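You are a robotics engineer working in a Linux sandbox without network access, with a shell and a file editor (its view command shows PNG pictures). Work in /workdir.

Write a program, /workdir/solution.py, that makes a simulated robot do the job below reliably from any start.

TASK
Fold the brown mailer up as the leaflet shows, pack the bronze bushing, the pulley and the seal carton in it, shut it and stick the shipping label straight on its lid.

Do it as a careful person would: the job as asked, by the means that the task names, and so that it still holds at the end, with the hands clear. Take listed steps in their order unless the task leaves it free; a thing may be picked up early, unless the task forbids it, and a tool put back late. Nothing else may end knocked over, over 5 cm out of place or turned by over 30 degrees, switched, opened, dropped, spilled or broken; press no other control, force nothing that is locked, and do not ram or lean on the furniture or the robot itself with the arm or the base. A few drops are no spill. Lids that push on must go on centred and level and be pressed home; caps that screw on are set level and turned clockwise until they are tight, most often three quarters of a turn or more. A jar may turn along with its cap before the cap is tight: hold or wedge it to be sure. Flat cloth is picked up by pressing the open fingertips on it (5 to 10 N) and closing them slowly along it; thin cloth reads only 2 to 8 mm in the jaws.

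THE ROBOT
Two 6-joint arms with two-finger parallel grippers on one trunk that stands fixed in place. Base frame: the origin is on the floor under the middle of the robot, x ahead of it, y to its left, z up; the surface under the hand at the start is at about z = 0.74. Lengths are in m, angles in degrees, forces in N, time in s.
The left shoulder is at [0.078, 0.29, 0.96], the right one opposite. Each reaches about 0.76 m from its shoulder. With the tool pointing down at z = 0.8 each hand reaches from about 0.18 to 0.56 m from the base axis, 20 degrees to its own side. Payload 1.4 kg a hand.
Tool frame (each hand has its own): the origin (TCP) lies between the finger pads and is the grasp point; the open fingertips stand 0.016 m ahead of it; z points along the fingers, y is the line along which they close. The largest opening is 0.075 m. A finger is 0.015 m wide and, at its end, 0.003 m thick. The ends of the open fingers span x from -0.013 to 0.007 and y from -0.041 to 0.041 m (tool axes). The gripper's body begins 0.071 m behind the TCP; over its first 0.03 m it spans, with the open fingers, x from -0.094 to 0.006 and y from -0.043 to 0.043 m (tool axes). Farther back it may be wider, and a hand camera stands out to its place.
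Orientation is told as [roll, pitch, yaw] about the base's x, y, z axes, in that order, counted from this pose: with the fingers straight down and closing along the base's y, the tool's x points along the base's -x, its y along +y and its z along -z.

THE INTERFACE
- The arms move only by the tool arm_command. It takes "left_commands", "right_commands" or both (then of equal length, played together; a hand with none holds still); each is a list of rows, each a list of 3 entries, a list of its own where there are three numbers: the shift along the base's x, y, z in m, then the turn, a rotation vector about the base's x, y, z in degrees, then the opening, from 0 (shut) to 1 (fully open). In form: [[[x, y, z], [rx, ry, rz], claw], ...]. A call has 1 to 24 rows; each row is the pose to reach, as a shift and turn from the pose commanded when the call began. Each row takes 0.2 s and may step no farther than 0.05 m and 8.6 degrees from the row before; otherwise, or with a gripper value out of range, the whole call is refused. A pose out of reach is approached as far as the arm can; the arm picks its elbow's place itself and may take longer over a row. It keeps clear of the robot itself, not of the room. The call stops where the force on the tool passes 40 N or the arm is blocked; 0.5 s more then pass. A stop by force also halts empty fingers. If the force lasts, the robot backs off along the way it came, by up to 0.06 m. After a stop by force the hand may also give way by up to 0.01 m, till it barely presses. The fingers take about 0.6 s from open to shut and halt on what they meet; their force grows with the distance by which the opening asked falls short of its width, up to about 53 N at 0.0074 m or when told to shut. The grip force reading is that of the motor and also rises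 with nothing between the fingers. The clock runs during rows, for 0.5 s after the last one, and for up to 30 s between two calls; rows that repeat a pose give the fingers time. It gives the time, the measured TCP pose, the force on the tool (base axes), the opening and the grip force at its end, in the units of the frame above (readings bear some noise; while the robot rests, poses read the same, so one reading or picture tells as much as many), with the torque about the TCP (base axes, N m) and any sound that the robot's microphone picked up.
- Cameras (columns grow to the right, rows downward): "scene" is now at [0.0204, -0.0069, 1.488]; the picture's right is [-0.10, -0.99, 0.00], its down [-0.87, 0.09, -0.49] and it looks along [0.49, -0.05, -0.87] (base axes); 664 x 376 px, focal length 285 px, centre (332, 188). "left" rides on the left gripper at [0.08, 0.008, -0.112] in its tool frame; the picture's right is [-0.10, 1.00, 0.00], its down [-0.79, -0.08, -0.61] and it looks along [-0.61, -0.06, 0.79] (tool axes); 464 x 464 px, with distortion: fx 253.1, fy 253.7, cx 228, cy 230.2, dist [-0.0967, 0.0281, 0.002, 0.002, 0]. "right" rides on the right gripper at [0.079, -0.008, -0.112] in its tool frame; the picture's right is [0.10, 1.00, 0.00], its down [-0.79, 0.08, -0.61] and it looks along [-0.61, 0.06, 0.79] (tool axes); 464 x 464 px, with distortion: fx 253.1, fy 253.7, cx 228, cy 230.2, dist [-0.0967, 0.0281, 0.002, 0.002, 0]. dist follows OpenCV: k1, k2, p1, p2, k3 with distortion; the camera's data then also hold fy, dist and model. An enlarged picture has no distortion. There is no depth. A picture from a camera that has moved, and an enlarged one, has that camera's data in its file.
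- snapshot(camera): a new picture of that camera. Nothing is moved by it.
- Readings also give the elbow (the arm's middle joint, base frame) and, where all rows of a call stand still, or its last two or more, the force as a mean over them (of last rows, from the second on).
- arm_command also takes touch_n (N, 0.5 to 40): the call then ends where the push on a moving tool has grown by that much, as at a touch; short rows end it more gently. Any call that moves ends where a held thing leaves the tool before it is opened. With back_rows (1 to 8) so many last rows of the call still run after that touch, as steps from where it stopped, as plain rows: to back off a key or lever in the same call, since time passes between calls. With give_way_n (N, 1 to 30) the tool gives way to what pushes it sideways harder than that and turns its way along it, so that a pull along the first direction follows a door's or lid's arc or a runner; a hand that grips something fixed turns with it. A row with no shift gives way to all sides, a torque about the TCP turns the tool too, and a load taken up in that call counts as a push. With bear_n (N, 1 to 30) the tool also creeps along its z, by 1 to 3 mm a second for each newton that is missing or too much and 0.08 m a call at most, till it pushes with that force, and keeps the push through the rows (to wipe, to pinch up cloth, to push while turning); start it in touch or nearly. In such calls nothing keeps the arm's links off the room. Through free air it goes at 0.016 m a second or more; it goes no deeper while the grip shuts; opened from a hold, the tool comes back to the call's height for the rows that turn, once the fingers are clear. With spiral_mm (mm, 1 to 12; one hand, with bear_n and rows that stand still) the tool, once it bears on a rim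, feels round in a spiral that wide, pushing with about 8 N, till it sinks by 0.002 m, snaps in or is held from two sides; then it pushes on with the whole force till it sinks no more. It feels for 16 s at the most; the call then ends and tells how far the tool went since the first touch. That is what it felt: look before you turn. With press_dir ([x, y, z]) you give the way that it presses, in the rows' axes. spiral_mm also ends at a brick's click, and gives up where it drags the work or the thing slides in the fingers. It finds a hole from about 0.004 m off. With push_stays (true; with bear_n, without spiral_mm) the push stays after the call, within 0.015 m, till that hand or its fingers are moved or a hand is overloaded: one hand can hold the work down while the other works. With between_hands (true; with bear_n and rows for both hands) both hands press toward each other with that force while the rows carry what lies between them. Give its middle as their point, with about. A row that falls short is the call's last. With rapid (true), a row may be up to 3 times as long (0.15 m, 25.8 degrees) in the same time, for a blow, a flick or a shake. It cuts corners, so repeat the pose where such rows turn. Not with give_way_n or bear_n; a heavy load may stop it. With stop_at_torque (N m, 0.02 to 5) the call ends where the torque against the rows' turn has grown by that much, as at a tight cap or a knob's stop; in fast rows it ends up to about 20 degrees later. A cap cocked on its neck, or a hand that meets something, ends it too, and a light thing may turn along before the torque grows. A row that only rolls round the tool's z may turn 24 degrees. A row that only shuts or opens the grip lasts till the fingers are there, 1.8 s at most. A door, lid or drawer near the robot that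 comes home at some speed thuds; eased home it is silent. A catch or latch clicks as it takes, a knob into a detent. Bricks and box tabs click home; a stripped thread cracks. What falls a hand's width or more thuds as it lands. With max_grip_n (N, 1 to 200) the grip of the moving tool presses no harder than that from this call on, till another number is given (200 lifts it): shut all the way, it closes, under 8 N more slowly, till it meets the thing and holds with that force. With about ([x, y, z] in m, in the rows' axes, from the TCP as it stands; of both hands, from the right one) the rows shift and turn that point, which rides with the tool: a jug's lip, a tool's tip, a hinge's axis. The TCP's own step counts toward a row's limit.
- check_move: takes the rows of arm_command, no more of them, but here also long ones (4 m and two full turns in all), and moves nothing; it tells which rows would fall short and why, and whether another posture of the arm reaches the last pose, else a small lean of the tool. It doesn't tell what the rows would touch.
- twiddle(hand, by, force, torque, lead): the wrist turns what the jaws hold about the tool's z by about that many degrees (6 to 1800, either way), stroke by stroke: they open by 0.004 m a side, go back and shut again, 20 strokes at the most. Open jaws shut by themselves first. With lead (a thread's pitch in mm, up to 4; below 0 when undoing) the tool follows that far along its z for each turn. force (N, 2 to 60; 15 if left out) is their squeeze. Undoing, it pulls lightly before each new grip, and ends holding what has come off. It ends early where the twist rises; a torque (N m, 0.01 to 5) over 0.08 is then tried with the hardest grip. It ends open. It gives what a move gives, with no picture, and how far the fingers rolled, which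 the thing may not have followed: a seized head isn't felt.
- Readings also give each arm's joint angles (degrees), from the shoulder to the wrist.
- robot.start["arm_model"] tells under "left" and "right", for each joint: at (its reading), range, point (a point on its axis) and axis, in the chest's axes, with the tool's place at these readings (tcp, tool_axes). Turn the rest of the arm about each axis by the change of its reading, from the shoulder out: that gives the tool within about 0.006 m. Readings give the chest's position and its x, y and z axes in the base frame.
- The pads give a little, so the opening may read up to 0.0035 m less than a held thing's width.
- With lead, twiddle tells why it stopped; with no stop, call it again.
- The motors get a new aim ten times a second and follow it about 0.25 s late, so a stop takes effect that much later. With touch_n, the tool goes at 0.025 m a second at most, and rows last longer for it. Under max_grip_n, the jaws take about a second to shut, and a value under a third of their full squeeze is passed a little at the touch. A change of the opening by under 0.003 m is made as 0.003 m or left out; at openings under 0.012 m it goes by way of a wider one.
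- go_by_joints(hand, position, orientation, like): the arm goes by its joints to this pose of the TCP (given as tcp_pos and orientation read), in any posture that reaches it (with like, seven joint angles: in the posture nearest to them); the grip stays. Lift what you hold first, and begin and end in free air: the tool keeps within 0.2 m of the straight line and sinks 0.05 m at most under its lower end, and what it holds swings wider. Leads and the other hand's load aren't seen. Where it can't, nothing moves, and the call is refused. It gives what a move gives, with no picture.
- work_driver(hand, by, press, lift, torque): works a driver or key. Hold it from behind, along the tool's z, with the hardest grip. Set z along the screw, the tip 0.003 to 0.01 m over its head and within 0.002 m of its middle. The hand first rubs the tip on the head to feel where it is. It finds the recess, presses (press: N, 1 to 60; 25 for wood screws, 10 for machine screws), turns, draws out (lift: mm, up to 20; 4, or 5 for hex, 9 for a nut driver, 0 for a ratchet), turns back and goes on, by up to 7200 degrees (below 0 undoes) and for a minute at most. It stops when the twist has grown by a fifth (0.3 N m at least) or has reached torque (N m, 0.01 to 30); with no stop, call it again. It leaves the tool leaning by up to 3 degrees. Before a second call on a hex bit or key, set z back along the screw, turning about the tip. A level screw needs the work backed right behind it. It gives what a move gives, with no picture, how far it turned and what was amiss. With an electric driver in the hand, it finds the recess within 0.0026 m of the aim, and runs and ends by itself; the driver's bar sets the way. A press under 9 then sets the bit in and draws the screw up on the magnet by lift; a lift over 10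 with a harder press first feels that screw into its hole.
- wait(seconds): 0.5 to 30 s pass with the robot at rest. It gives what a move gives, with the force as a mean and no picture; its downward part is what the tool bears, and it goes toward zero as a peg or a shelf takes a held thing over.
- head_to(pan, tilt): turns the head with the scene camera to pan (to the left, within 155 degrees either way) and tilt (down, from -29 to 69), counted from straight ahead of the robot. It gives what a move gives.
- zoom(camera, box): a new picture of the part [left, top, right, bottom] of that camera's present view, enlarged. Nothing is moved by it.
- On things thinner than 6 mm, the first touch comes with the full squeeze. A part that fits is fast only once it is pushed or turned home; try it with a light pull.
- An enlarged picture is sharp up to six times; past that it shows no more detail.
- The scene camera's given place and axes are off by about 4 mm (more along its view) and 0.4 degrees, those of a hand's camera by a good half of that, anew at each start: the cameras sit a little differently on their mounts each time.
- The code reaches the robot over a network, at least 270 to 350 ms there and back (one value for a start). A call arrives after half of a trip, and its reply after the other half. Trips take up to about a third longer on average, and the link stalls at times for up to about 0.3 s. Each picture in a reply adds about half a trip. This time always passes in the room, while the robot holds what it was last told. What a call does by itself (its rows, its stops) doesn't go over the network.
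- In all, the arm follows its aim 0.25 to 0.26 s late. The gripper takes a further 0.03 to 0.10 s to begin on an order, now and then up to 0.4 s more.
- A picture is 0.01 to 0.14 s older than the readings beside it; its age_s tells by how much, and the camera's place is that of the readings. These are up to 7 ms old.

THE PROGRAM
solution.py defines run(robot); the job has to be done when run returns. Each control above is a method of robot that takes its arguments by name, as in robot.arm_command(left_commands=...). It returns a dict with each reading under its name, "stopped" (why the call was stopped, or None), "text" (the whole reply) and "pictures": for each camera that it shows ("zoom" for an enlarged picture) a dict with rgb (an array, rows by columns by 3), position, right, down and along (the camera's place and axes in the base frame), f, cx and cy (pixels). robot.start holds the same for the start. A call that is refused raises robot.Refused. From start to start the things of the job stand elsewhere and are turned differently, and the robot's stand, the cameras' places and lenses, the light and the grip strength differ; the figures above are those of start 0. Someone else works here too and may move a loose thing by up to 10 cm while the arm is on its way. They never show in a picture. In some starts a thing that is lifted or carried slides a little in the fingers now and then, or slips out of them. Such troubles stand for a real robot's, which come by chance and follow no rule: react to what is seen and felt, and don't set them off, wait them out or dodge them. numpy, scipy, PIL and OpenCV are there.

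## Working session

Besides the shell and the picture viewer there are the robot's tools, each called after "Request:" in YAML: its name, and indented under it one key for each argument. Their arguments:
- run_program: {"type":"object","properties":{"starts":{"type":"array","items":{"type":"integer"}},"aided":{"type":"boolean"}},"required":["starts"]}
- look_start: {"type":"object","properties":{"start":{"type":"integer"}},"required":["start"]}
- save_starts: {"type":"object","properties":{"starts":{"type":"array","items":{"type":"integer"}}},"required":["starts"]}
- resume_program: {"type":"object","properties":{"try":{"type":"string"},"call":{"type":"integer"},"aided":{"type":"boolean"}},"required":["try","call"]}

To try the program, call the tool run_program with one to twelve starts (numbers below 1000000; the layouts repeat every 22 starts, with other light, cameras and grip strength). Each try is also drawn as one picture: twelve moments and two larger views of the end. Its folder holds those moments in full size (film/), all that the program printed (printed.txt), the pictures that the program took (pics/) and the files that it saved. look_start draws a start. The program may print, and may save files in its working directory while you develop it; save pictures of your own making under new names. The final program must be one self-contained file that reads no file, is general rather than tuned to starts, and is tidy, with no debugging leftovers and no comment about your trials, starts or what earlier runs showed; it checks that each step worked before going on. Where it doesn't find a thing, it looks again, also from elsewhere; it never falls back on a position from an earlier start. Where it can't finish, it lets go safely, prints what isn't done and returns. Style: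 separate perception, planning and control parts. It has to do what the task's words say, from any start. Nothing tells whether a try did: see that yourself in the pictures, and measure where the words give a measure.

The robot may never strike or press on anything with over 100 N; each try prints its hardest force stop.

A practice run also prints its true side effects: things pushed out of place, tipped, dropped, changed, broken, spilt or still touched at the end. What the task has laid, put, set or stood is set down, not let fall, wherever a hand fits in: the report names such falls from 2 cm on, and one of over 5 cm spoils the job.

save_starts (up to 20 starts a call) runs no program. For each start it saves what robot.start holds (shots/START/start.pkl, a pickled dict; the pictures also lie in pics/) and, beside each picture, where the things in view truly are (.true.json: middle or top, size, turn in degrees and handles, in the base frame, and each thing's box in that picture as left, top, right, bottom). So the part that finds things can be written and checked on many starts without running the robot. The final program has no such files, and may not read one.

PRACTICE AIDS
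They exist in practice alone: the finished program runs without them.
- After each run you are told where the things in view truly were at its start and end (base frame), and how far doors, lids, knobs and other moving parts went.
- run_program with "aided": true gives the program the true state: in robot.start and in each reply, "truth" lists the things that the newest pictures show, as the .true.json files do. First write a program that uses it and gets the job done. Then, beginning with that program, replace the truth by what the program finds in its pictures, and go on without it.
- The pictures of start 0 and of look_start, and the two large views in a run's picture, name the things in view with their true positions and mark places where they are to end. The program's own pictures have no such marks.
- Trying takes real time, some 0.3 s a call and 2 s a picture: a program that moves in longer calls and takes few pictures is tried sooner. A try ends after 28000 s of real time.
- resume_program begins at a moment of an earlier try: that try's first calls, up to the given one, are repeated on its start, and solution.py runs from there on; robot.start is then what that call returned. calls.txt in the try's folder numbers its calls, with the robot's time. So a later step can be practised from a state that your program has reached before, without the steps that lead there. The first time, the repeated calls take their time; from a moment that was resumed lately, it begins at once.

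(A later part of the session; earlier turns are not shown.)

```bash
cd /workdir && cat src/10_base.py src/20_arm.py
```

```text
"""Fold the mailer, pack it, shut it and label it."""
import re
from typing import NamedTuple

import cv2
import numpy as np
from scipy.ndimage import map_coordinates
from scipy.optimize import minimize
from scipy.spatial.distance import cdist
from scipy.spatial.transform import Rotation

# ======================================================================================
# Geometry
# ======================================================================================

DEG = np.pi / 180
MM = 1e-3
TABLE_Z = 0.74
UP = np.array([0.0, 0.0, 1.0])
HANDS = ("left", "right")


class Failure(Exception):
    """A step of the job could not be done."""


def sin(degrees):
    return np.sin(degrees * DEG)


def cos(degrees):
    return np.cos(degrees * DEG)


def wrap(degrees):
    return (degrees + 180) % 360 - 180


def unit(vector):
    vector = np.array(vector, float)
    return vector / np.linalg.norm(vector)


def exp_rot(rotation_vector):
    return cv2.Rodrigues(np.array(rotation_vector, float))[0]


def log_rot(matrix):
    return Rotation.from_matrix(matrix).as_rotvec()


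def turn(axis, degrees):
    return exp_rot(unit(axis) * degrees * DEG)


def tool_axes(along, camera_side):
    """Axes of a tool whose fingers point along one direction, its camera toward another."""
    z = unit(along)
    x = unit(np.array(camera_side, float) - z * (z @ camera_side))
    return np.column_stack([x, np.cross(z, x), z])


def other(hand):
    return "right" if hand == "left" else "left"


# ======================================================================================
# The mailer: flat panels joined by creases
#
# Its own frame lies under the middle of the bottom: X to the right, Y toward the lid.
# ======================================================================================

CARD = 2.8 * MM
BOTTOM_X, BOTTOM_Y = 93.2, 51.7  # half sizes of the bottom, crease to crease, in mm


class Panel:
    def __init__(self, parent, pivot, axis, outline, mirror=(1, 1), slots=()):
        scale = np.array(mirror) * MM
        self.parent = parent
        self.pivot = np.r_[pivot * scale, CARD / 2]
        self.axis = np.array([axis[0] * mirror[1], axis[1] * mirror[0], 0.0])
        self.outline = np.array(outline) * scale
        self.slots = [np.array(slot) * scale for slot in slots]
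        hull = cv2.convexHull((self.outline / MM).astype(np.float32))[:, 0] * MM
        self.hull_normals = outward_normals(hull)
        self.hull_offsets = (self.hull_normals * hull).sum(1)

    def depth_inside(self, points):
        """How far points of the flat blank lie inside this panel (negative outside)."""
        return (self.hull_offsets - points @ self.hull_normals.T).min(-1)


def outward_normals(polygon):
    sides = np.roll(polygon, -1, 0) - polygon
    normals = sides[:, ::-1] * [1, -1] / np.linalg.norm(sides, axis=1)[:, None]
    return normals * np.sign((normals * (polygon - polygon.mean(0))).sum())


def symmetric(half, mirror=(-1, 1)):
    return list(half) + [(x * mirror[0], y * mirror[1]) for x, y in half[::-1]]


def make_panels():
    slots = [[(s * x, y) for x, y in symmetric([(85, 10.8), (89.7, 10.8)], (1, -1))] for s in (1, -1)]
    wall = [(91.2, 51.7), (91.2, 114.6)]
    notch = [(11, 114.6), (9.5, 109.1), (5.5, 105.1)]
    tuck = [(78, 214.2), (78, 249), (75, 260), (67, 268.5), (56, 271.8)]
    ear = [(90, 55), (134.5, 55), (138.3, 59), (138.3, 97), (114, 111.3), (90, 113.3)]
    wing = [(82, 117.7), (94, 119.5), (107, 127), (120.5, 138.7), (136.7, 159.5), (136.7, 189.5), (82, 208.6)]
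    outer = symmetric([(93.2, 51.7), (99, 53.3), (157.7, 53.3)], (1, -1))
    top = symmetric([(156.3, 49.2), (163, 49.2)], (1, -1))
    inner = symmetric([(163, 49.2), (225.6, 46.2)], (1, -1))
    along_x, along_y = (1, 0), (0, -1)
    panels = {
        "bottom": Panel(None, (0, 0), along_x, symmetric([(93.2, -51.7), (93.2, 51.7)]), slots=slots),
        "front wall": Panel("bottom", (0, 51.7), along_x, symmetric(wall + notch), (1, -1)),
        "back wall": Panel("bottom", (0, 51.7), along_x, symmetric(wall)),
        "lid": Panel("back wall", (0, 114.6), along_x, symmetric([(83.3, 114.6), (83.3, 215.3)])),
        "tuck flap": Panel("lid", (0, 214.2), along_x, symmetric(tuck)),
    }
    for side, s in (("left", -1), ("right", 1)):
        panels[side + " front ear"] = Panel("front wall", (90, 0), along_y, ear, (s, -1))
        panels[side + " back ear"] = Panel("back wall", (90, 0), along_y, ear, (s, 1))
        panels[side + " outer wall"] = Panel("bottom", (93.2, 0), along_y, outer, (s, 1))
        panels[side + " wall top"] = Panel(side + " outer wall", (156.3, 0), along_y, top, (s, 1))
        panels[side + " inner wall"] = Panel(side + " wall top", (163, 0), along_y, inner, (s, 1))
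        panels[side + " lid wing"] = Panel("lid", (82, 0), along_y, wing, (s, 1))
    return panels


PANELS = make_panels()
NAMES = list(PANELS)
CREASES = NAMES[1:]


def lineage(name):
    """The creases that move a panel."""
    return [] if name == "bottom" else lineage(PANELS[name].parent) + [name]


MOVED_BY = np.array([[crease in lineage(name) for crease in CREASES] for name in NAMES], float)


def sample_cut_edges(step=4 * MM):
    """Points on the cut edges of the flat blank: panel numbers, places, outward normals."""
    samples = []
    for number, (name, panel) in enumerate(PANELS.items()):
        joined = [p for n, p in PANELS.items() if p.parent == name or n == panel.parent]
        for polygon, sign in [(panel.outline, 1)] + [(slot, -1) for slot in panel.slots]:
            normals = sign * outward_normals(polygon)
            for a, b, normal in zip(polygon, np.roll(polygon, -1, 0), normals):
                count = int(np.linalg.norm(b - a) / step)
                for point in a + np.outer((np.arange(count) + 0.5) / max(count, 1), b - a):
                    if sign < 0 or all(p.depth_inside(point + normal * MM) < -0.3 * MM for p in joined):
                        samples.append((number, np.r_[point, CARD / 2], np.r_[normal, 0]))
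    return [np.array(column) for column in zip(*samples)]


EDGE_PANEL, EDGE_POINT, EDGE_NORMAL = sample_cut_edges()


class Mailer:
    """The mailer at one place with given fold angles."""

    def __init__(self, placement, angles):
        self.placement, self.origin = np.array(placement), np.array(placement[:3], float)
        self.yaw = wrap(placement[5] / DEG)
        self.axes = turn(UP, self.yaw)
        self.angles = dict(zip(CREASES, np.array(angles) / DEG))
        frames = {"bottom": (self.axes @ exp_rot([*placement[3:5], 0]), self.origin)}
        for name, angle in zip(CREASES, angles):
            panel = PANELS[name]
            rotation, shift = frames[panel.parent]
            fold = exp_rot(panel.axis * angle)
            frames[name] = (rotation @ fold, rotation @ (panel.pivot - fold @ panel.pivot) + shift)
        self.frames = frames
        self.rotations = np.array([frames[name][0] for name in NAMES])
        self.shifts = np.array([frames[name][1] for name in NAMES])

    def folded(self, angles):
        """The same mailer with some creases at other angles."""
        return Mailer(self.placement, [angles.get(name, self.angles[name]) * DEG for name in CREASES])

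    def at(self, x, y, z):
        """A place given in mm in the mailer's frame."""
        return self.origin + self.axes @ [x * MM, y * MM, z * MM]

    def way(self, x, y, z):
        """A direction given in the mailer's frame."""
        return self.axes @ np.array([x, y, z], float)

    def tool(self, wrist_side, camera_side):
        """Axes of a tool whose wrist and camera lie in these directions from its fingertips."""
        return tool_axes(-self.way(*wrist_side), self.way(*camera_side))

    def on_panel(self, name, x, y, z=0.0):
        """Where a place of the flat blank (in mm, z from the card's middle) is now."""
        rotation, shift = self.frames[name]
        return rotation @ [x * MM, y * MM, z * MM + CARD / 2] + shift

    def face(self, name):
        """The normal of a panel's inner face, which is the way it goes when folded."""
        return self.frames[name][0][:, 2]

    def distance(self, points, names=NAMES):
        """How far points are from the card."""
        nearest = np.full(points.shape[:-1], np.inf)
        for name in names:
            rotation, shift = self.frames[name]
            local = (points - shift) @ rotation
            height = np.abs(local[..., 2] - CARD / 2) - CARD / 2
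            near = height < np.minimum(nearest, 0.06)
            beside = np.maximum(-PANELS[name].depth_inside(local[near][:, :2]), 0)
            nearest[near] = np.minimum(nearest[near], np.hypot(beside, np.maximum(height[near], 0)))
        return nearest

    def pierced(self, starts, ends, names=NAMES):
        """How deep straight rods go through the card."""
        deepest = np.zeros(starts.shape[:-1])
        for name in names:
            rotation, shift = self.frames[name]
            a, b = (starts - shift) @ rotation, (ends - shift) @ rotation
            through = (a[..., 2] - CARD / 2) * (b[..., 2] - CARD / 2) < 0
            a, b = a[through] - [0, 0, CARD / 2], b[through] - [0, 0, CARD / 2]
            crossing = a + (b - a) * (a[:, 2:] / (a[:, 2:] - b[:, 2:]))
            depth = np.minimum(PANELS[name].depth_inside(crossing[:, :2]), np.minimum(np.abs(a[:, 2]), np.abs(b[:, 2])))
            deepest[through] = np.maximum(deepest[through], depth)
        return deepest

    def first_hit(self, eye, targets, skip=None):
        """For rays from the eye through the targets: the nearest panel and its distance (1 = target)."""
        nearest, hit = np.full(len(targets), np.inf), np.full(len(targets), -1)
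        for number, name in enumerate(NAMES):
            rotation, shift = self.frames[name]
            start, rays = (eye - shift) @ rotation, (targets - eye) @ rotation
            face = CARD if start[2] > CARD / 2 else 0.0
            reach = (face - start[2]) / np.where(np.abs(rays[:, 2]) < 1e-9, 1e-9, rays[:, 2])
            inside = PANELS[name].depth_inside(start[:2] + reach[:, None] * rays[:, :2]) > 0
            closer = inside & (reach > 0) & (reach < nearest) & (number != skip)
            nearest[closer], hit[closer] = reach[closer], number
        return hit, nearest


# ======================================================================================
# The arms: kinematics, errors of the readings, room taken up
# ======================================================================================

FINGERTIP = np.array([0.0, 0.0, 0.016])
JAW_SPAN = 0.075
HAND_CAMERA = np.array([0.08, 0.0, -0.112])
DOWN = np.diag([-1.0, 1.0, -1.0])
SERVO_STIFFNESS = np.array([80.0, 80.0, 80.0, 10.0, 10.0, 10.0])  # N m per radian
JOINT_FRICTION = np.array([0.12, 0.15, 0.2, 0.5, 0.45, 0.55]) * DEG  # lag of a moving joint
LOAD_FRICTION = np.array([0, 0.105, 0.1, 0.5, 0.9, 0]) * DEG  # more lag for each N m that it bears
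WRIST_DELAY = np.array([0, 0, 0, 0.6, 0.6, 0.6])  # rows by which a joint trails the shoulder

UPPER_ARM, FOREARM, FOREARM_BEND, WRIST_LINK = 0.264, np.hypot(0.245, 0.06), np.arctan2(0.06, 0.245), 0.074
WRIST_CENTRE = np.array([-0.044, 0.0, -0.1824])  # from the fingertips, along the tool's axes


def fill_finger():
    """Balls (x, y, z, radius in mm, from the fingertip) that fill one finger."""
    balls = []
    for depth, radius in ((1.5, 1.5), (5, 2.2), (10, 3), (17, 4), (26, 5.3), (37, 7.3), (51, 9.8), (68, 12.5)):
        back = np.interp(depth, [0, 9, 16, 36, 54, 64, 68], [-4, -10, -19, -37, -55, -75, -95])
        balls += [(x, radius, -depth, radius) for x in np.linspace(7 - radius, back + radius, 4 if depth < 60 else 5)]
    return np.array(balls)


FINGER_BALLS = MM * fill_finger()
BODY_BALLS = MM * np.array(
    [(x, y, -94, 14) for x in range(-83, 0, 19) for y in (-33, -11, 11, 33)]
    + [(-44, 0, z, 31) for z in (-116, -141, -166, -191)]
    + [(x, 0, -136, 10) for x in (0, 20, 40, 58)]
    + [(80, 0, -134, 20)]
)


FINGER_RODS = MM * np.array([[(6, 1, 0), (6, 20, -68)], [(0, 1, 0), (-70, 20, -68)], [(0, 0, -68), (-44, 0, -190)]])


def hand_rods(width):
    """Lines inside the fingers and the hand: their starts and their ends."""
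    finger = FINGER_RODS[:2] + [0, width / 2, 0]
    return np.swapaxes(np.vstack([finger, finger * [1, -1, 1], FINGER_RODS[2:]]), 0, 1)


def hand_balls(width):
    finger = FINGER_BALLS + [0, width / 2, 0, 0]
    return np.vstack([finger, finger * [1, -1, 1, 1], BODY_BALLS])


def carried(balls, tips, axes):
    """Balls of the tool's frame at one pose or at many."""
    centres = balls[:, :3] @ np.swapaxes(axes, -1, -2) + tips[..., None, :]
    return np.concatenate([centres, np.broadcast_to(balls[:, 3:], centres.shape[:-1] + (1,))], -1)


class Chain:
    """The six joints of one arm."""

    def __init__(self, hand):
        self.side = 1 if hand == "left" else -1
        y, mirror = 0.3 * self.side, -self.side
        self.base = np.array([0.06, y, TABLE_Z])
        self.zero = np.radians([0, 0, 90, 90, 90, 0])
        self.limits = np.radians([[-148, 173], [-88, 118], [20, 175], [-88, 88], [2, 178], [-118, 118]])
        self.points = np.array(
            [[0.06, y, 0.919], [0.08, y, 0.96], [0.08, y, 1.224], [0.325, y, 1.284], [0.3645, y, 1.21], [0.325, y, 1.1747]]
        )
        self.axes = np.array([[0, 0, mirror], [0, 1, 0], [0, 1, 0], [0, 1, 0], [-mirror, 0, 0], [0, 0, -mirror]], float)
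        self.tcp = np.array([0.281, y, 1.0436])

    def forward(self, joints):
        """TCP, tool axes, and a point and the direction of each joint's axis."""
        rotation, shift, points, axes = np.eye(3), np.zeros(3), [], []
        for point, axis, angle in zip(self.points, self.axes, joints - self.zero):
            points.append(rotation @ point + shift)
            axes.append(rotation @ axis)
            step = exp_rot(axis * angle)
            rotation, shift = rotation @ step, rotation @ (point - step @ point) + shift
        return rotation @ self.tcp + shift, rotation @ DOWN, np.array(points), np.array(axes)

    def tip(self, joints):
        tcp, rotation = self.forward(joints)[:2]
        return tcp + rotation @ FINGERTIP, rotation

    def solve(self, tips, axes):
        """Joint angles that put the fingertips' middle at one pose or at many; NaN where it is too far."""
        wrist = tips + axes @ WRIST_CENTRE - self.base
        heading = np.arctan2(wrist[..., 1], wrist[..., 0])
        rotation = axes @ DOWN
        c, s = np.cos(heading)[..., None], np.sin(heading)[..., None]
        ahead, left = c * rotation[..., 0, :] + s * rotation[..., 1, :], c * rotation[..., 1, :] - s * rotation[..., 0, :]
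        pitch = np.arctan2(ahead[..., 2], rotation[..., 2, 2])
        out = np.hypot(wrist[..., 0], wrist[..., 1]) - 0.02 + WRIST_LINK * np.sin(pitch)
        up = wrist[..., 2] + TABLE_Z - 0.96 + WRIST_LINK * np.cos(pitch)
        cosine = (out ** 2 + up ** 2 - UPPER_ARM ** 2 - FOREARM ** 2) / (2 * UPPER_ARM * FOREARM)
        bend = np.arccos(np.where(np.abs(cosine) < 1, cosine, np.nan))
        shoulder = np.arctan2(out, up) - np.arctan2(FOREARM * np.sin(bend), UPPER_ARM + FOREARM * np.cos(bend))
        elbow = bend + FOREARM_BEND
        return np.stack([
            -self.side * heading, shoulder, elbow, pitch - shoulder - elbow + np.pi,
            np.pi / 2 - self.side * np.arcsin(np.clip(left[..., 2], -1, 1)), self.side * np.arctan2(left[..., 0], left[..., 1]),
        ], -1)

    def margin(self, joints):
        """Degrees left to the nearest joint limit."""
        return np.nan_to_num(np.minimum(joints - self.limits[:, 0], self.limits[:, 1] - joints).min(-1) / DEG, nan=-90)

    def weight_torques(self, joints):
        tcp, rotation, points, axes = self.forward(joints)
        centres = [points[1:3].mean(0), points[2:4].mean(0), points[4], points[5], tcp - rotation @ [0.04, 0, 0.09]]
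        masses = np.array([1.3, 1.0, 0.45, 0.35, 0.7])
        torques = np.zeros(6)
        for j in range(1, 6):
            lever = masses[j - 1:] @ (np.array(centres[j - 1:]) - points[j])
            torques[j] = 9.81 * (axes[j][1] * lever[0] - axes[j][0] * lever[1])
        return torques

    def tip_slopes(self, joints):
        """The fingertips' shift for each joint's turn, one row a joint."""
        tcp, rotation, points, axes = self.forward(joints)
        return np.cross(axes, tcp + rotation @ FINGERTIP - points)

    def push_torques(self, joints, force):
        return self.tip_slopes(joints) @ force

    def friction(self, joints):
        return JOINT_FRICTION + LOAD_FRICTION * np.abs(self.weight_torques(joints))

    def link_balls(self, joints):
        """Balls (x, y, z, radius) that fill the links, for one posture or for many."""
        heading = -self.side * joints[..., :1]

        def along(angle):
            return np.concatenate([np.sin(angle) * np.cos(heading), np.sin(angle) * np.sin(heading), np.cos(angle)], -1)

        pitch = joints[..., 1:4].sum(-1, keepdims=True) - np.pi
        shoulder = self.base + 0.22 * UP + 0.02 * along(0 * pitch + np.pi / 2)
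        elbow = shoulder + UPPER_ARM * along(joints[..., 1:2])
        wrist = elbow + FOREARM * along(joints[..., 1:2] + joints[..., 2:3] - FOREARM_BEND)
        centre = wrist - WRIST_LINK * along(pitch)
        motor = centre + 0.04 * along(pitch + np.pi / 2)
        links = ((motor, centre, 0.04, 2), (wrist, motor, 0.042, 3), (elbow, wrist, 0.045, 7), (shoulder, elbow, 0.045, 5))
        return np.concatenate([
            np.concatenate([np.linspace(a, b, count, axis=-2), np.full(a.shape[:-1] + (count, 1), radius)], -1)
            for a, b, radius, count in links
        ], -2)

    def balls(self, joints, width):
        """Balls that fill the whole arm: the fingers first, then the hand and the links."""
        return np.vstack([carried(hand_balls(width), *self.tip(joints)), self.link_balls(joints)])


CHAINS = {hand: Chain(hand) for hand in HANDS}


def gaps(balls, others):
    """How far each ball is from the nearest of some others."""
    flat = balls.reshape(-1, 4)
    return ((cdist(flat[:, :3], others[:, :3]) - others[:, 3]).min(1) - flat[:, 3]).reshape(balls.shape[:-1])


def gap_between(balls, others):
    return gaps(balls, others).min()
```

```bash
cd /workdir && cat src/30_belief.py src/35_edges.py src/55_eyes.py
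```

```text
# ======================================================================================
# Perception: one estimate of the mailer, the cameras and the arms' reading errors
# ======================================================================================


class Camera:
    def __init__(self, picture, position, axes):
        self.picture, self.position, self.axes = picture, position, axes
        self.height, self.width = picture["rgb"].shape[:2]

    def project(self, points):
        local = (points - self.position) @ self.axes
        depth = np.maximum(local[..., 2], 1e-3)
        x, y = local[..., 0] / depth, local[..., 1] / depth
        if "dist" in self.picture:
            k1, k2, p1, p2, _ = self.picture["dist"]
            r2 = np.minimum(x * x + y * y, 2.5)
            gain = 1 + k1 * r2 + k2 * r2 * r2
            x, y = (x * gain + 2 * p1 * x * y + p2 * (r2 + 2 * x * x),
                    y * gain + p1 * (r2 + 2 * y * y) + 2 * p2 * x * y)
        f = self.picture["f"]
        return np.stack([self.picture["cx"] + f * x, self.picture["cy"] + self.picture.get("fy", f) * y], -1)

    def shows(self, pixels, border=3):
        return ((pixels >= border) & (pixels <= [self.width - 1 - border, self.height - 1 - border])).all(-1)

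    def moved(self, twist, centre):
        rotation = exp_rot(twist[:3])
        return Camera(self.picture, rotation @ (self.position - centre) + centre + twist[3:], rotation @ self.axes)


class View:
    """A picture with the arms' readings at that moment."""

    def __init__(self, name, picture, joints, widths):
        self.name, self.picture, self.joints, self.widths = name, picture, joints, widths
        self.position = np.array(picture["position"], float)
        axes = np.column_stack([picture["right"], picture["down"], picture["along"]])
        self.axes = Rotation.from_matrix(axes).as_matrix()
        logs = np.log(cv2.GaussianBlur(picture["rgb"].astype(np.float32), (0, 0), 0.6) + 4)
        self.light = logs[..., 1]
        self.warmth = cv2.GaussianBlur(logs[..., 0] - logs[..., 2], (0, 0), 1.0)
        self.redness = cv2.GaussianBlur(logs[..., 0] - logs[..., 1], (0, 0), 0.8)


def read(image, pixels):
    return map_coordinates(image, [pixels[..., 1], pixels[..., 0]], order=1, mode="nearest")


PLACEMENT, ANGLES, SCENE_MOUNT = slice(0, 6), slice(6, 22), slice(22, 28)
OFFSETS = {"left": slice(28, 34), "right": slice(46, 52)}
FLEX = {"left": slice(34, 40), "right": slice(52, 58)}
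HAND_MOUNT = {"left": slice(40, 46), "right": slice(58, 64)}
BASE_SHIFT = {"left": slice(64, 67), "right": slice(67, 70)}
STATE_SIZE = 70


class Belief:
    """Mean and covariance of the mailer's place and folds, the camera mounts and the joints' errors."""

    def __init__(self):
        self.mean, spread = np.zeros(STATE_SIZE), np.zeros(STATE_SIZE)
        self.mean[2] = TABLE_Z
        spread[PLACEMENT] = [0.01, 0.01, 0.1 * MM, 0.03 * DEG, 0.03 * DEG, 3 * DEG]
        spread[ANGLES] = 0.05 * DEG
        spread[SCENE_MOUNT] = [0.4 * DEG] * 3 + [5 * MM] * 3
        for hand in HANDS:
            spread[OFFSETS[hand]] = 2.5 * DEG
            self.mean[FLEX[hand]] = np.array([0.08, 0.08, 0.08, 0.3, 0.3, 0.3]) * DEG
            spread[FLEX[hand]] = np.array([0.01, 0.08, 0.1, 0.25, 0.2, 0.01]) * DEG
            spread[HAND_MOUNT[hand]] = [0.25 * DEG] * 3 + [2.5 * MM] * 3
            spread[BASE_SHIFT[hand]] = 6 * MM
        self.cov = np.diag(spread ** 2)
        self.card_warmth = {}

    def mailer(self, state=None):
        state = self.mean if state is None else state
        return Mailer(state[PLACEMENT], state[ANGLES])

    def loosen(self, index, spread, value=None):
        """Forget what was known of one number."""
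        self.cov[index, :] = self.cov[:, index] = 0
        self.cov[index, index] = spread ** 2
        if value is not None:
            self.mean[index] = value

    def expect_place(self, shift, degrees, centre=None, yaw=None):
        for axis in (0, 1):
            self.loosen(axis, shift, None if centre is None else centre[axis])
        self.loosen(5, degrees * DEG, None if yaw is None else yaw * DEG)

    def expect_fold(self, crease, spread, angle=None):
        self.loosen(ANGLES.start + CREASES.index(crease), spread * DEG, None if angle is None else angle * DEG)

    def joint_errors(self, hand, joints, state=None):
        """True joint angles less those read, for an arm that bears only its own weight."""
        state = self.mean if state is None else state
        return state[OFFSETS[hand]] + state[FLEX[hand]] * CHAINS[hand].weight_torques(joints)

    def camera(self, view, state=None, play=np.zeros(6)):
        """The true camera of a view, and how its turn and shift depend on the state and the joints' play."""
        state = self.mean if state is None else state
        slopes = np.zeros((6, STATE_SIZE))
        if view.name == "scene":
            slopes[:, SCENE_MOUNT] = np.eye(6)
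            camera = Camera(view.picture, view.position, view.axes)
            return camera.moved(state[SCENE_MOUNT] + 0.1 * play, view.position), slopes, 0.1 * np.eye(6)
        chain, joints = CHAINS[view.name], view.joints[view.name]
        read_tcp, read_axes = chain.forward(joints)[:2]
        tcp, axes, points, joint_axes = chain.forward(joints + self.joint_errors(view.name, joints, state) + play)
        mount = state[HAND_MOUNT[view.name]]
        position = tcp + axes @ (read_axes.T @ (view.position - read_tcp) + mount[3:])
        by_joint = np.vstack([joint_axes.T, np.cross(joint_axes, position - points).T])
        slopes[:, OFFSETS[view.name]] = by_joint
        slopes[:, FLEX[view.name]] = by_joint * chain.weight_torques(joints)
        slopes[:, HAND_MOUNT[view.name]] = np.kron(np.eye(2), axes)
        slopes[3:, BASE_SHIFT[view.name]] = np.eye(3)
        position = position + state[BASE_SHIFT[view.name]]
        return Camera(view.picture, position, axes @ exp_rot(mount[:3]) @ read_axes.T @ view.axes), slopes, by_joint

    def robot_balls(self, view, state=None):
        state = self.mean if state is None else state
        return np.vstack([
            CHAINS[hand].balls(joints + self.joint_errors(hand, joints, state), view.widths[hand])
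            + np.r_[state[BASE_SHIFT[hand]], 0]
            for hand, joints in view.joints.items()
        ])


JOINT_PLAY = np.array([0.12, 0.12, 0.15, 0.2, 0.2, 0.25]) * DEG


def hidden_by_balls(eye, points, balls, margin):
    """Which points have one of the balls in front of them."""
    balls = balls[np.linalg.norm(balls[:, :3] - eye, axis=1) > balls[:, 3] + 0.035]
    rays = points - eye
    lengths = np.linalg.norm(rays, axis=1)[:, None]
    centres = balls[:, :3] - eye
    along = (rays / lengths) @ centres.T
    across = (centres ** 2).sum(1) - along ** 2
    return ((across < (balls[:, 3] + margin) ** 2) & (along > 0) & (along < lengths + balls[:, 3])).any(1)


class Outline:
    """The cut edges of the mailer that a camera should see."""

    def __init__(self, mailer, camera, balls=None):
        rotations = mailer.rotations[EDGE_PANEL]
        points = np.einsum("nij,nj->ni", rotations, EDGE_POINT) + mailer.shifts[EDGE_PANEL]
        outward = np.einsum("nij,nj->ni", rotations, EDGE_NORMAL)
        faces = rotations[:, :, 2]
        to_eye = camera.position - points
        distances = np.linalg.norm(to_eye, axis=1)
        facing = (faces * to_eye).sum(1) / distances
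        points = points + faces * np.sign(facing)[:, None] * CARD / 2
        pixels = camera.project(points)
        keep = camera.shows(pixels, 5) & (np.abs(facing) > 0.12) & ((points - camera.position) @ camera.axes[:, 2] > 0.03)
        keep[keep] = mailer.first_hit(camera.position, (points - outward * MM)[keep], EDGE_PANEL[keep])[1] > 1 - 2 * MM / distances[keep]
        if balls is not None:
            keep[keep] = ~hidden_by_balls(camera.position, points[keep], balls, 2 * MM)
        self.panels, self.points, self.pixels = EDGE_PANEL[keep], points[keep], pixels[keep]
        outward, faces = outward[keep], faces[keep]
        self.outward = outward
        tangents = camera.project(self.points + np.cross(outward, faces) * MM) - self.pixels
        normals = tangents[:, ::-1] * [1, -1] / np.linalg.norm(tangents, axis=1)[:, None]
        inward = camera.project(self.points - outward * MM) - self.pixels
        self.normals = -normals * np.sign((inward * normals).sum(1))[:, None]
        self.scale = camera.picture["f"] / distances[keep]  # pixels per metre
        self.gradients = np.stack(
            [((camera.project(self.points + step) - self.pixels) * self.normals).sum(1) / MM for step in np.eye(3) * MM], 1
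        )

    def slopes(self, mailer, camera, camera_slopes, play_slopes):
        """How far each edge moves outward in the picture with the state and with the joints' play."""
        by_twist = -np.c_[np.cross(self.points - camera.position, self.gradients), self.gradients]
        slopes = by_twist @ camera_slopes
        slopes[:, :3] += self.gradients
        slopes[:, 3:6] += np.cross(self.points - mailer.origin, self.gradients) @ mailer.axes
        for column, name in enumerate(CREASES):
            rotation, shift = mailer.frames[name]
            pivot, axis = rotation @ PANELS[name].pivot + shift, rotation @ PANELS[name].axis
            swing = np.cross(self.points - pivot, self.gradients) @ axis
            slopes[:, ANGLES.start + column] = swing * MOVED_BY[self.panels, column]
        return slopes, by_twist @ play_slopes


def find_edges(view, outline, reach, card_warmth, candidates=3):
    """Offsets (pixels, outward) and strengths of the likeliest card edges near each predicted one."""
    half = 3
    spacing = np.maximum(0.5, reach * outline.scale / 14)[:, None]
    steps = np.arange(-14 - half, 15 + half)
    pixels = outline.pixels[:, None] + (steps * spacing)[..., None] * outline.normals[:, None]
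    sideways = (outline.normals[:, ::-1] * [1, -1] * (1.2 * MM * outline.scale)[:, None])[:, None]
    light, warmth = (
        sum(read(image, pixels + k * sideways) for k in (-1, 0, 1)) / 3 for image in (view.light, view.warmth)
    )
    count = len(steps) - 2 * half
    inside = sum(light[:, k:k + count] for k in range(half)) / half
    outside = sum(light[:, half + 1 + k:half + 1 + k + count] for k in range(half)) / half
    strength = inside - outside
    warm = warmth > card_warmth - 0.22
    strength *= warm[:, :count] & warm[:, -count:]
    peaks = (strength[:, 1:-1] >= strength[:, :-2]) & (strength[:, 1:-1] > strength[:, 2:]) & (strength[:, 1:-1] > 0.08)
    ranked = np.argsort(-np.where(peaks, strength[:, 1:-1], 0), axis=1)[:, :candidates]
    before, at, after = (np.take_along_axis(strength, ranked + k, 1) for k in range(3))
    offsets = (ranked + 1 - 14 + 0.5 * (before - after) / np.minimum(before - 2 * at + after, -1e-6)) * spacing
    found = np.take_along_axis(peaks, ranked, 1)
    return np.where(found, offsets, 1e3), np.where(found, at, 0)


def fit_edges(belief, views, start=None, reaches=(8, 5, 3, 2)):
    """Fit the mailer's edges to the views. Returns the new mean and covariance and how well each panel matched."""
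    size = STATE_SIZE + 6 * len(views)
    prior = np.r_[belief.mean, np.zeros(size - STATE_SIZE)]
    information = np.diag(np.r_[np.zeros(STATE_SIZE), np.tile(JOINT_PLAY ** -2, len(views))])
    information[:STATE_SIZE, :STATE_SIZE] = np.linalg.inv(belief.cov)
    state = prior.copy()
    if start is not None:
        state[:len(start)] = start
    for reach in reaches:
        mailer, blocks = belief.mailer(state), []
        for number, view in enumerate(views):
            play = slice(STATE_SIZE + 6 * number, STATE_SIZE + 6 * number + 6)
            camera, camera_slopes, play_slopes = belief.camera(view, state, state[play])
            outline = Outline(mailer, camera, belief.robot_balls(view, state))
            slopes = np.zeros((len(outline.points), size))
            slopes[:, :STATE_SIZE], slopes[:, play] = outline.slopes(mailer, camera, camera_slopes, play_slopes)
            offsets, strengths = find_edges(view, outline, reach * MM, belief.card_warmth[view.name])
            noise = np.hypot(0.4, 0.3 * MM * outline.scale)
            blocks.append((slopes, offsets, strengths, noise, reach * MM * outline.scale, outline.panels))
        slopes, offsets, strengths, noise, window, panels = (np.concatenate(part) for part in zip(*blocks))
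        step, rows = np.zeros(size), np.arange(len(noise))
        for share in (0.6, 0.45, 0.3, 0.22, 0.16, 0.12):
            width = np.maximum(1.5 * noise, share * window)[:, None]
            misses = offsets - (slopes @ step)[:, None]
            support = np.minimum(strengths / 0.25, 1) / (1 + (misses / width) ** 2) ** 2
            best = support.argmax(1)
            weights = 0.25 * support[rows, best] / np.maximum(noise, 0.5 * width[:, 0]) ** 2
            total = information + (slopes.T * weights) @ slopes
            step = np.linalg.solve(total, information @ (prior - state) + slopes.T @ (weights * offsets[rows, best]))
        state += step
    matched = np.abs(misses[rows, best]) < 2.5 * noise
    matches = {name: (int(matched[panels == n].sum()), int((panels == n).sum())) for n, name in enumerate(NAMES)}
    return state[:STATE_SIZE], np.linalg.inv(total)[:STATE_SIZE, :STATE_SIZE], matches


def match_share(matches, names=NAMES):
    matched, seen = np.sum([matches[name] for name in names], axis=0)
    return matched / max(seen, 1)


def card_contrast(view):
    """A picture that is 1 on what looks like card, -1 on the table and 0 on what has no warm colour."""
    warm = view.warmth > np.percentile(view.warmth, 85) - 0.33
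    warm = cv2.erode(warm.astype(np.uint8), np.ones((3, 3))) > 0
    levels = np.clip(np.exp(view.light[warm]), 0, 255).astype(np.uint8)
    threshold = np.log(cv2.threshold(levels, 0, 255, cv2.THRESH_OTSU)[0] + 1)
    contrast = np.where(warm, np.clip((view.light - threshold) / 0.15, -1, 1), 0).astype(np.float32)
    return contrast, float(np.median(view.warmth[contrast > 0.9]))


def flat_rim():
    """Points and normals of the flat blank's outer rim."""
    beyond = EDGE_POINT[:, :2] + 6 * MM * EDGE_NORMAL[:, :2]
    free = np.all([panel.depth_inside(beyond) < 0 for panel in PANELS.values()], axis=0)
    return EDGE_POINT[free], EDGE_NORMAL[free]


RIM_POINT, RIM_NORMAL = flat_rim()


def search_flat_blank(belief, view):
    """Middle, yaw and score (1 at best) of the flat blank, sought over the whole table."""
    cell, low = 4 * MM, np.array([-0.05, -0.6])
    grid = np.stack(np.meshgrid(np.arange(250), np.arange(300), indexing="ij"), -1) * cell + low
    camera = belief.camera(view)[0]
    pixels = camera.project(np.dstack([grid, np.full(grid.shape[:2], TABLE_Z + CARD)]))
    contrast, belief.card_warmth[view.name] = card_contrast(view)
    top_view = cv2.GaussianBlur(read(contrast, pixels) * camera.shows(pixels), (0, 0), 1.0).astype(np.float32)
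    best = (-1, None, None)
    for yaw in range(-180, 180, 3):
        kernel = np.zeros((151, 151), np.float32)
        for depth, sign in ((-7 * MM, 1), (7 * MM, -1)):
            cells = np.round((RIM_POINT + depth * RIM_NORMAL) @ turn(UP, yaw).T / cell).astype(int) + 75
            np.add.at(kernel, (cells[:, 0], cells[:, 1]), sign / (2 * len(cells)))
        scores = cv2.filter2D(top_view, -1, kernel, borderType=cv2.BORDER_CONSTANT)
        index = np.unravel_index(scores.argmax(), scores.shape)
        if scores[index] > best[0]:
            best = (float(scores[index]), grid[index], yaw)
    return best


def align_hand_view(belief, view):
    """A state under which a hand camera's picture of the flat blank roughly fits."""
    contrast, belief.card_warmth[view.name] = card_contrast(view)
    mailer = belief.mailer()
    camera, slopes, _ = belief.camera(view)
    spread = slopes @ belief.cov @ slopes.T + np.diag([0.2 * DEG] * 3 + [MM] * 3) ** 2
    root = np.linalg.cholesky(spread)
    points, normals = RIM_POINT @ mailer.axes.T + mailer.origin, RIM_NORMAL @ mailer.axes.T
    error = np.zeros(6)
    for blur, depth in ((10, 15 * MM), (5, 8 * MM), (2, 4 * MM)):
        image = cv2.GaussianBlur(contrast, (0, 0), blur)

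        def cost(guess):
            moved = camera.moved(root @ guess, camera.position)
            inner, outer = moved.project(points - depth * normals), moved.project(points + depth * normals)
            seen = moved.shows(inner) & moved.shows(outer)
            return 0.003 * guess @ guess - np.mean((read(image, inner) - read(image, outer)) * seen)

        error = minimize(cost, error, method="BFGS", options=dict(eps=0.02, maxiter=40)).x
    return belief.mean + belief.cov @ slopes.T @ np.linalg.solve(spread, root @ error)



# ======================================================================================
# Perception in action: taking the pictures that the estimate needs
# ======================================================================================


class Eyes:
    def __init__(self, rig, belief):
        self.rig, self.belief = rig, belief
        self.overview = None

    def survey(self, pan=0.0, tilt=56.0):
        self.rig.turn_head(pan, tilt)
        self.overview = self.rig.view("scene")
        return self.overview

    def close_view(self, place, radius):
        """An enlarged picture of the scene round a place."""
        camera = self.belief.camera(self.overview)[0]
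        size = np.array([camera.width, camera.height])
        half = min(camera.picture["f"] * radius / np.linalg.norm(place - camera.position), camera.height / 2)
        middle = np.clip(camera.project(place), half, size - half)
        return self.rig.view("scene", np.r_[middle - half, middle + half])

    def update(self, views, start=None, reaches=(8, 5, 3, 2)):
        """Take views into the estimate if the mailer's edges fit them. Returns the share that fitted."""
        mean, cov, matches = fit_edges(self.belief, views, start, reaches)
        if match_share(matches) > 0.6:
            self.belief.mean, self.belief.cov = mean, cov
        return match_share(matches)

    def find_flat_blank(self, near):
        view = self.close_view(near, 0.27)
        _, centre, yaw = search_flat_blank(self.belief, view)
        self.belief.expect_place(0.02, 5, centre, yaw)
        return self.update([view]) > 0.6

    def calibrate_with(self, hand):
        view = self.rig.view(hand)
        return self.update([view], align_hand_view(self.belief, view), (5, 3, 2)) > 0.6
```

```bash
cd /workdir && cat src/50_rig.py src/60_plans.py
```

```text
# ======================================================================================
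# Control: moving the fingertips to true poses with soft arms
# ======================================================================================

NO_PUSH = np.zeros(3)
ROWS_PER_CALL = 24


class Stopped(Failure):
    """The robot ended a move early."""


def row_of(stop):
    """The number of the row in which a call was stopped."""
    found = re.search(r"row (\d+)", stop)
    return int(found[1]) if found else 1


class Aim(NamedTuple):
    """A waypoint of the fingertips' middle. What is None stays as it was; a push must be repeated."""
    tip: np.ndarray = None
    axes: np.ndarray = None
    width: float = None
    push: np.ndarray = NO_PUSH


class Row(NamedTuple):
    """One step of an arm: the joint readings wanted and the command that brings them about."""
    wanted: np.ndarray
    command: np.ndarray
    width: float
    push: np.ndarray
    sliding: np.ndarray  # which way each joint last slid, -1 to 1


class Arm:
    def __init__(self, hand, belief, reply):
        self.hand, self.chain, self.belief = hand, CHAINS[hand], belief
        self.read(reply)
        self.row = Row(self.joints, self.joints, min(self.width, JAW_SPAN), NO_PUSH, np.zeros(6))

    def read(self, reply):
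        self.joints = np.delete(reply[self.hand + "_joint angles"], 2) * DEG
        self.width = reply[self.hand + "_gripper_width"]
        self.force = np.array(reply[self.hand + "_contact_force"])

    def stay_here(self):
        self.row = Row(self.joints, self.joints, self.row.width, NO_PUSH, np.zeros(6))

    def errors(self, joints, push):
        """True joint angles less those read, while the fingertips push with a force."""
        bending = self.belief.mean[FLEX[self.hand]] * self.chain.push_torques(joints, push)
        return self.belief.joint_errors(self.hand, joints) - bending

    def pose_at(self, joints, push=NO_PUSH):
        tip, axes = self.chain.tip(joints + self.errors(joints, push))
        return tip + self.belief.mean[BASE_SHIFT[self.hand]], axes

    def pose(self):
        """Where the fingertips are."""
        return self.pose_at(self.joints, self.row.push)

    def aim(self):
        """Where the fingertips were last sent."""
        return Aim(*self.pose_at(self.row.wanted, self.row.push), self.row.width, self.row.push)

    def postures(self, tips, axes):
        """About the joint readings for many poses at once."""
        return self.chain.solve(tips - self.belief.mean[BASE_SHIFT[self.hand]], axes) - self.belief.mean[OFFSETS[self.hand]]

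    def joints_for(self, tip, axes, push=NO_PUSH):
        """The joint readings at which the fingertips truly have a pose, or None."""
        true = self.chain.solve(tip - self.belief.mean[BASE_SHIFT[self.hand]], axes)
        if np.isnan(true).any():
            return None
        joints = true - self.errors(true - self.errors(true, push), push)
        return joints if self.chain.margin(joints) > 0 else None

    def balls(self, joints=None, width=None):
        """The room that the arm takes up, now or at other readings."""
        joints, width = self.joints if joints is None else joints, self.width if width is None else width
        return self.chain.balls(joints + self.errors(joints, NO_PUSH), width) + np.r_[self.belief.mean[BASE_SHIFT[self.hand]], 0]

    def row_after(self, last, wanted, width, push):
        sliding = np.clip(last.sliding + (wanted - last.wanted) / (0.25 * DEG), -1, 1)
        command = wanted + sliding * self.chain.friction(wanted) + self.chain.push_torques(wanted, push) / SERVO_STIFFNESS
        return Row(wanted, command, width, push, sliding)

    def line(self, last, start, end, count):
        """Rows along a straight line between two aims."""
        rows, swing = [], log_rot(end.axes @ start.axes.T)
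        for share in np.arange(1, count + 1) / count:
            tip, push = start.tip + share * (end.tip - start.tip), start.push + share * (end.push - start.push)
            wanted = self.joints_for(tip, exp_rot(share * swing) @ start.axes, push)
            if wanted is None:
                raise Failure(f"the {self.hand} hand cannot reach {np.round(tip, 3)}")
            last = self.row_after(last, wanted, start.width + share * (end.width - start.width), push)
            rows.append(last)
        return rows

    def sweep(self, last, wanted, width):
        """Rows along a straight line of the joints."""
        first, count = last, int(np.abs(wanted - last.wanted).max() / (6 * DEG)) + 1
        rows = []
        for share in np.arange(1, count + 1) / count:
            last = self.row_after(last, first.wanted + share * (wanted - first.wanted), width, NO_PUSH)
            rows.append(last)
        return rows

    def miss(self):
        """From the fingertips to their aim, along the tool's axes."""
        tip, axes = self.pose()
        return (self.aim().tip - tip) @ axes

    def correction(self):
        """A row that takes out, with the wrist, what the sticking of the joints has left across the tool."""
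        row, change = self.row, np.zeros(6)
        slopes = self.chain.tip_slopes(self.joints)[3:5] @ self.pose()[1][:, :2]
        change[3:5] = np.linalg.solve(slopes @ slopes.T + 1e-4 * np.eye(2), slopes @ self.miss()[:2])
        moved = np.abs(change) > 0.15 * DEG
        onward = moved & (change * row.sliding > 0)
        command = np.where(onward, row.command + change, row.command)
        command = np.where(moved & ~onward, self.joints + change + np.sign(change) * self.chain.friction(self.joints), command)
        return row._replace(command=command, sliding=np.where(moved, np.sign(change), row.sliding))

    def step_between(self, first, second):
        """The shift and turn (degrees) of the commanded TCP from one row to another."""
        (start, start_axes), (end, end_axes) = (self.chain.forward(row.command)[:2] for row in (first, second))
        return end - start, log_rot(end_axes @ start_axes.T) / DEG


class Rig:
    """The robot's controls, in true poses."""

    def __init__(self, robot, belief):
        self.robot = robot
        self.arms = {hand: Arm(hand, belief, robot.start) for hand in HANDS}
        self.clicks = 0

    def take(self, reply):
        for arm in self.arms.values():
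            arm.read(reply)
        self.clicks += "click" in str(reply.get("heard"))
        return reply

    def play(self, rows, hold=0, may_slip=0, **options):
        """Run rows for one or both hands, then rest for some more."""
        count = max(map(len, rows.values())) + hold
        rows = {hand: self.led(hand_rows + hand_rows[-1:] * (count - len(hand_rows))) for hand, hand_rows in rows.items()}
        steps = self.shortened([self.arms[hand] for hand in rows], zip(*rows.values()))
        while steps:
            part, steps = steps[:ROWS_PER_CALL], steps[ROWS_PER_CALL:]
            reply = self.send(dict(zip(rows, zip(*part))), options)
            trouble = reply["stopped"] or next((f"{key}: {reply[key]}" for key in reply if "reach" in key), None)
            if trouble:
                left = dict(zip(rows, map(list, zip(*part[min(row_of(trouble), len(part)) - 1:] + steps))))
                left = {hand: left.get(hand, [arm.row]) for hand, arm in self.arms.items()}
                for hand in HANDS if reply["stopped"] else rows:
                    self.arms[hand].stay_here()
                if may_slip and "held thing left" in trouble:
                    return self.play(left, 1, may_slip - 1, **options)
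                raise Stopped(trouble)
        return reply

    def send(self, rows, options):
        commands = {
            hand + "_commands": [
                [*(v.tolist() for v in self.arms[hand].step_between(self.arms[hand].row, row)), float(np.clip(row.width / JAW_SPAN, 0, 1))]
                for row in hand_rows
            ]
            for hand, hand_rows in rows.items()
        }
        reply = self.take(self.robot.arm_command(**commands, **options))
        for hand, hand_rows in rows.items():
            self.arms[hand].row = hand_rows[-1]
        return reply

    @staticmethod
    def led(rows):
        """The same rows with the slow wrist joints commanded a little early."""
        return [a._replace(command=a.command + WRIST_DELAY * (b.wanted - a.wanted)) for a, b in zip(rows, rows[1:] + rows[-1:])]

    @staticmethod
    def shortened(arms, steps):
        """The same steps, with those divided that are longer than the robot allows."""
        result, last = [], [arm.row for arm in arms]
        for step in steps:
            sizes = [arm.step_between(a, b) for arm, a, b in zip(arms, last, step)]
            count = 1 + int(max(max(np.linalg.norm(shift) / 0.046, np.linalg.norm(swing) / 8.0) for shift, swing in sizes))
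            for share in np.arange(1, count + 1) / count:
                result.append([b._replace(command=a.command + share * (b.command - a.command)) for a, b in zip(last, step)])
            last = step
        return result

    def move_together(self, paths, step=20 * MM, spin=5.0, hold=0, **options):
        """Lead the hands through equally many aims, in straight lines of at most step and spin a row."""
        starts = {hand: self.arms[hand].aim() for hand in paths}
        rows = {hand: [self.arms[hand].row] for hand in paths}
        for aims in zip(*paths.values()):
            ends, count = {}, 1
            for (hand, start), aim in zip(starts.items(), aims):
                end = ends[hand] = Aim(*(old if new is None else new for old, new in zip(start, aim)))
                count = max(count, np.linalg.norm(end.tip - start.tip) / step, np.linalg.norm(end.push - start.push) / 4,
                            np.linalg.norm(log_rot(end.axes @ start.axes.T)) / DEG / spin)
            for hand in paths:
                rows[hand] += self.arms[hand].line(rows[hand][-1], starts[hand], ends[hand], int(np.ceil(count - 0.01)))
            starts = ends
        return self.play({hand: rows[hand][1:] for hand in paths}, hold, **options)

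    def move(self, hand, *aims, **options):
        return self.move_together({hand: aims}, **options)

    def approach(self, hand, aim):
        """Go to an aim next to something, slowly at the last, and settle there."""
        way = aim.tip - self.arms[hand].aim().tip
        if np.linalg.norm(way) > 0.02:
            self.move(hand, aim._replace(tip=aim.tip - 0.015 * unit(way)))
        self.move(hand, aim, step=5 * MM, hold=2)
        self.settle(hand)

    def swing(self, goals, hold=0):
        """Take hands through free air to far-off aims, joint by joint."""
        rows = {}
        for hand, aim in goals.items():
            arm = self.arms[hand]
            wanted = arm.joints_for(aim.tip, aim.axes)
            if wanted is None:
                raise Failure(f"the {hand} hand cannot reach {np.round(aim.tip, 3)}")
            rows[hand] = arm.sweep(arm.row, wanted, arm.row.width if aim.width is None else aim.width)
        self.play(rows, hold)

    def settle(self, *hands, within=1.2 * MM, tries=3):
        """Work hands that hang free closer to their aims."""
        for _ in range(tries):
            arms = [self.arms[hand] for hand in hands]
            rows = {arm.hand: [arm.correction()] for arm in arms if np.linalg.norm(arm.miss()[:2]) > within}
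            if not rows:
                return
            self.play(rows, hold=1)

    def view(self, name, box=None):
        """A new picture of a camera, or of a part of its field."""
        if box is None:
            picture = self.robot.snapshot(camera=name)["pictures"][name]
        else:
            picture = self.robot.zoom(camera=name, box=[int(round(side)) for side in box])["pictures"]["zoom"]
        return View(name, picture, {hand: arm.joints for hand, arm in self.arms.items()},
                    {hand: arm.width for hand, arm in self.arms.items()})

    def turn_head(self, pan, tilt):
        self.take(self.robot.head_to(pan=pan, tilt=tilt))


# ======================================================================================
# Planning
# ======================================================================================


def rest_aim(hand, width=0.0):
    """Out of the scene camera's way."""
    side = CHAINS[hand].side
    return Aim(np.array([0.26, 0.50 * side, 0.96]), turn(UP, 20 * side) @ DOWN, width)


def ready_aim(hand, width=0.0):
    return Aim(np.array([0.30, 0.32 * CHAINS[hand].side, 0.95]), DOWN, width)


def leaning(toward, lean, camera_side):
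    """Axes of a tool whose wrist leans from the vertical toward a level direction."""
    level = unit([toward[0], toward[1], 0])
    return turn(np.cross(UP, level), lean) @ tool_axes(-UP, unit([camera_side[0], camera_side[1], 0]))


def free_sweep(arm, start, end, other_balls):
    """Whether an arm keeps off the other one and off whatever may stand on the table between two postures."""
    for joints in np.linspace(start, end, 8):
        balls = arm.chain.balls(joints, 0.0)
        floor = TABLE_Z + np.where(balls[:, 1] < -0.04, 0.11, 0.05)
        if (balls[:, 2] - balls[:, 3] < floor).any() or balls[:, 0].max() > 0.64 or gap_between(balls, other_balls) < 0.05:
            return False
    return True


def calibration_aims(arm, other_arm, mailer, count):
    """Poses from which a hand's camera sees the flat blank, with the joints set as differently as may be."""
    random, options = np.random.default_rng(0), []
    other_balls = other_arm.chain.balls(other_arm.joints, other_arm.width)
    for _ in range(400):
        axes = leaning(random.normal(size=2), random.uniform(0, 55), random.normal(size=2))
        gaze = axes @ [-0.61, 0, 0.79]
        tip = mailer.at(0, 25, 0) - random.uniform(0.22, 0.36) * gaze + axes @ (FINGERTIP - HAND_CAMERA)
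        joints = arm.joints_for(tip, axes) if gaze[2] < -0.6 and tip[2] > TABLE_Z + 0.06 else None
        if joints is not None and arm.chain.margin(joints) > 8 and free_sweep(arm, arm.joints, joints, other_balls):
            options.append((joints, Aim(tip, axes)))
    visited, aims = [arm.joints], []
    while options and len(aims) < count:
        novelty = [min(np.linalg.norm((joints - seen) * [1, 1, 1, 1, 1.5, 0.5]) for seen in visited) for joints, _ in options]
        joints, aim = options.pop(int(np.argmax(novelty)))
        if free_sweep(arm, visited[-1], joints, other_balls):
            visited.append(joints)
            aims.append(aim)
    return aims


TURNING_POINT = np.array([0.0, 35.0, 0.0])  # the middle of the flat blank's outline, in mm


def drag_paths(aims, shift, swing, force):
    """Aims with which two fingertips pressed on the card turn it about their middle and shift it."""
    middle = np.mean([aim.tip for aim in aims.values()], axis=0)
    shares = np.linspace(0, 1, max(3, int(abs(swing) / 10) + 2))
    paths = {}
    for hand, aim in aims.items():
        tips = np.array([middle + share * shift + turn(UP, share * swing) @ (aim.tip - middle) for share in shares])
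        drags = np.gradient(tips, axis=0)
        drags = 0.55 * force * drags / np.maximum(np.linalg.norm(drags, axis=1), 2 * MM)[:, None]
        paths[hand] = [
            Aim(tip, turn(UP, share * swing) @ aim.axes, 0.0, drag - force * UP)
            for share, tip, drag in zip(shares, tips, drags)
        ]
    return paths


def drag_grips(pivot, shift, swing):
    """Where and how the two fingertips are set on the flat blank for a drag."""
    across = turn(UP, -swing / 2) @ [0, 0.1, 0]
    aims = {"left": Aim(pivot + across, DOWN), "right": Aim(pivot - across, DOWN)}
    for hand, path in drag_paths(aims, shift, swing, 0.0).items():
        to_base = CHAINS[hand].base - np.array([aim.tip for aim in path])
        lean = np.interp(np.linalg.norm(to_base, axis=1).max(), [0.40, 0.62], [12, 42])
        aims[hand] = Aim(aims[hand].tip, turn(UP, -swing / 2) @ leaning(to_base.mean(0), lean, to_base.mean(0)), 0.0)
    return aims
```

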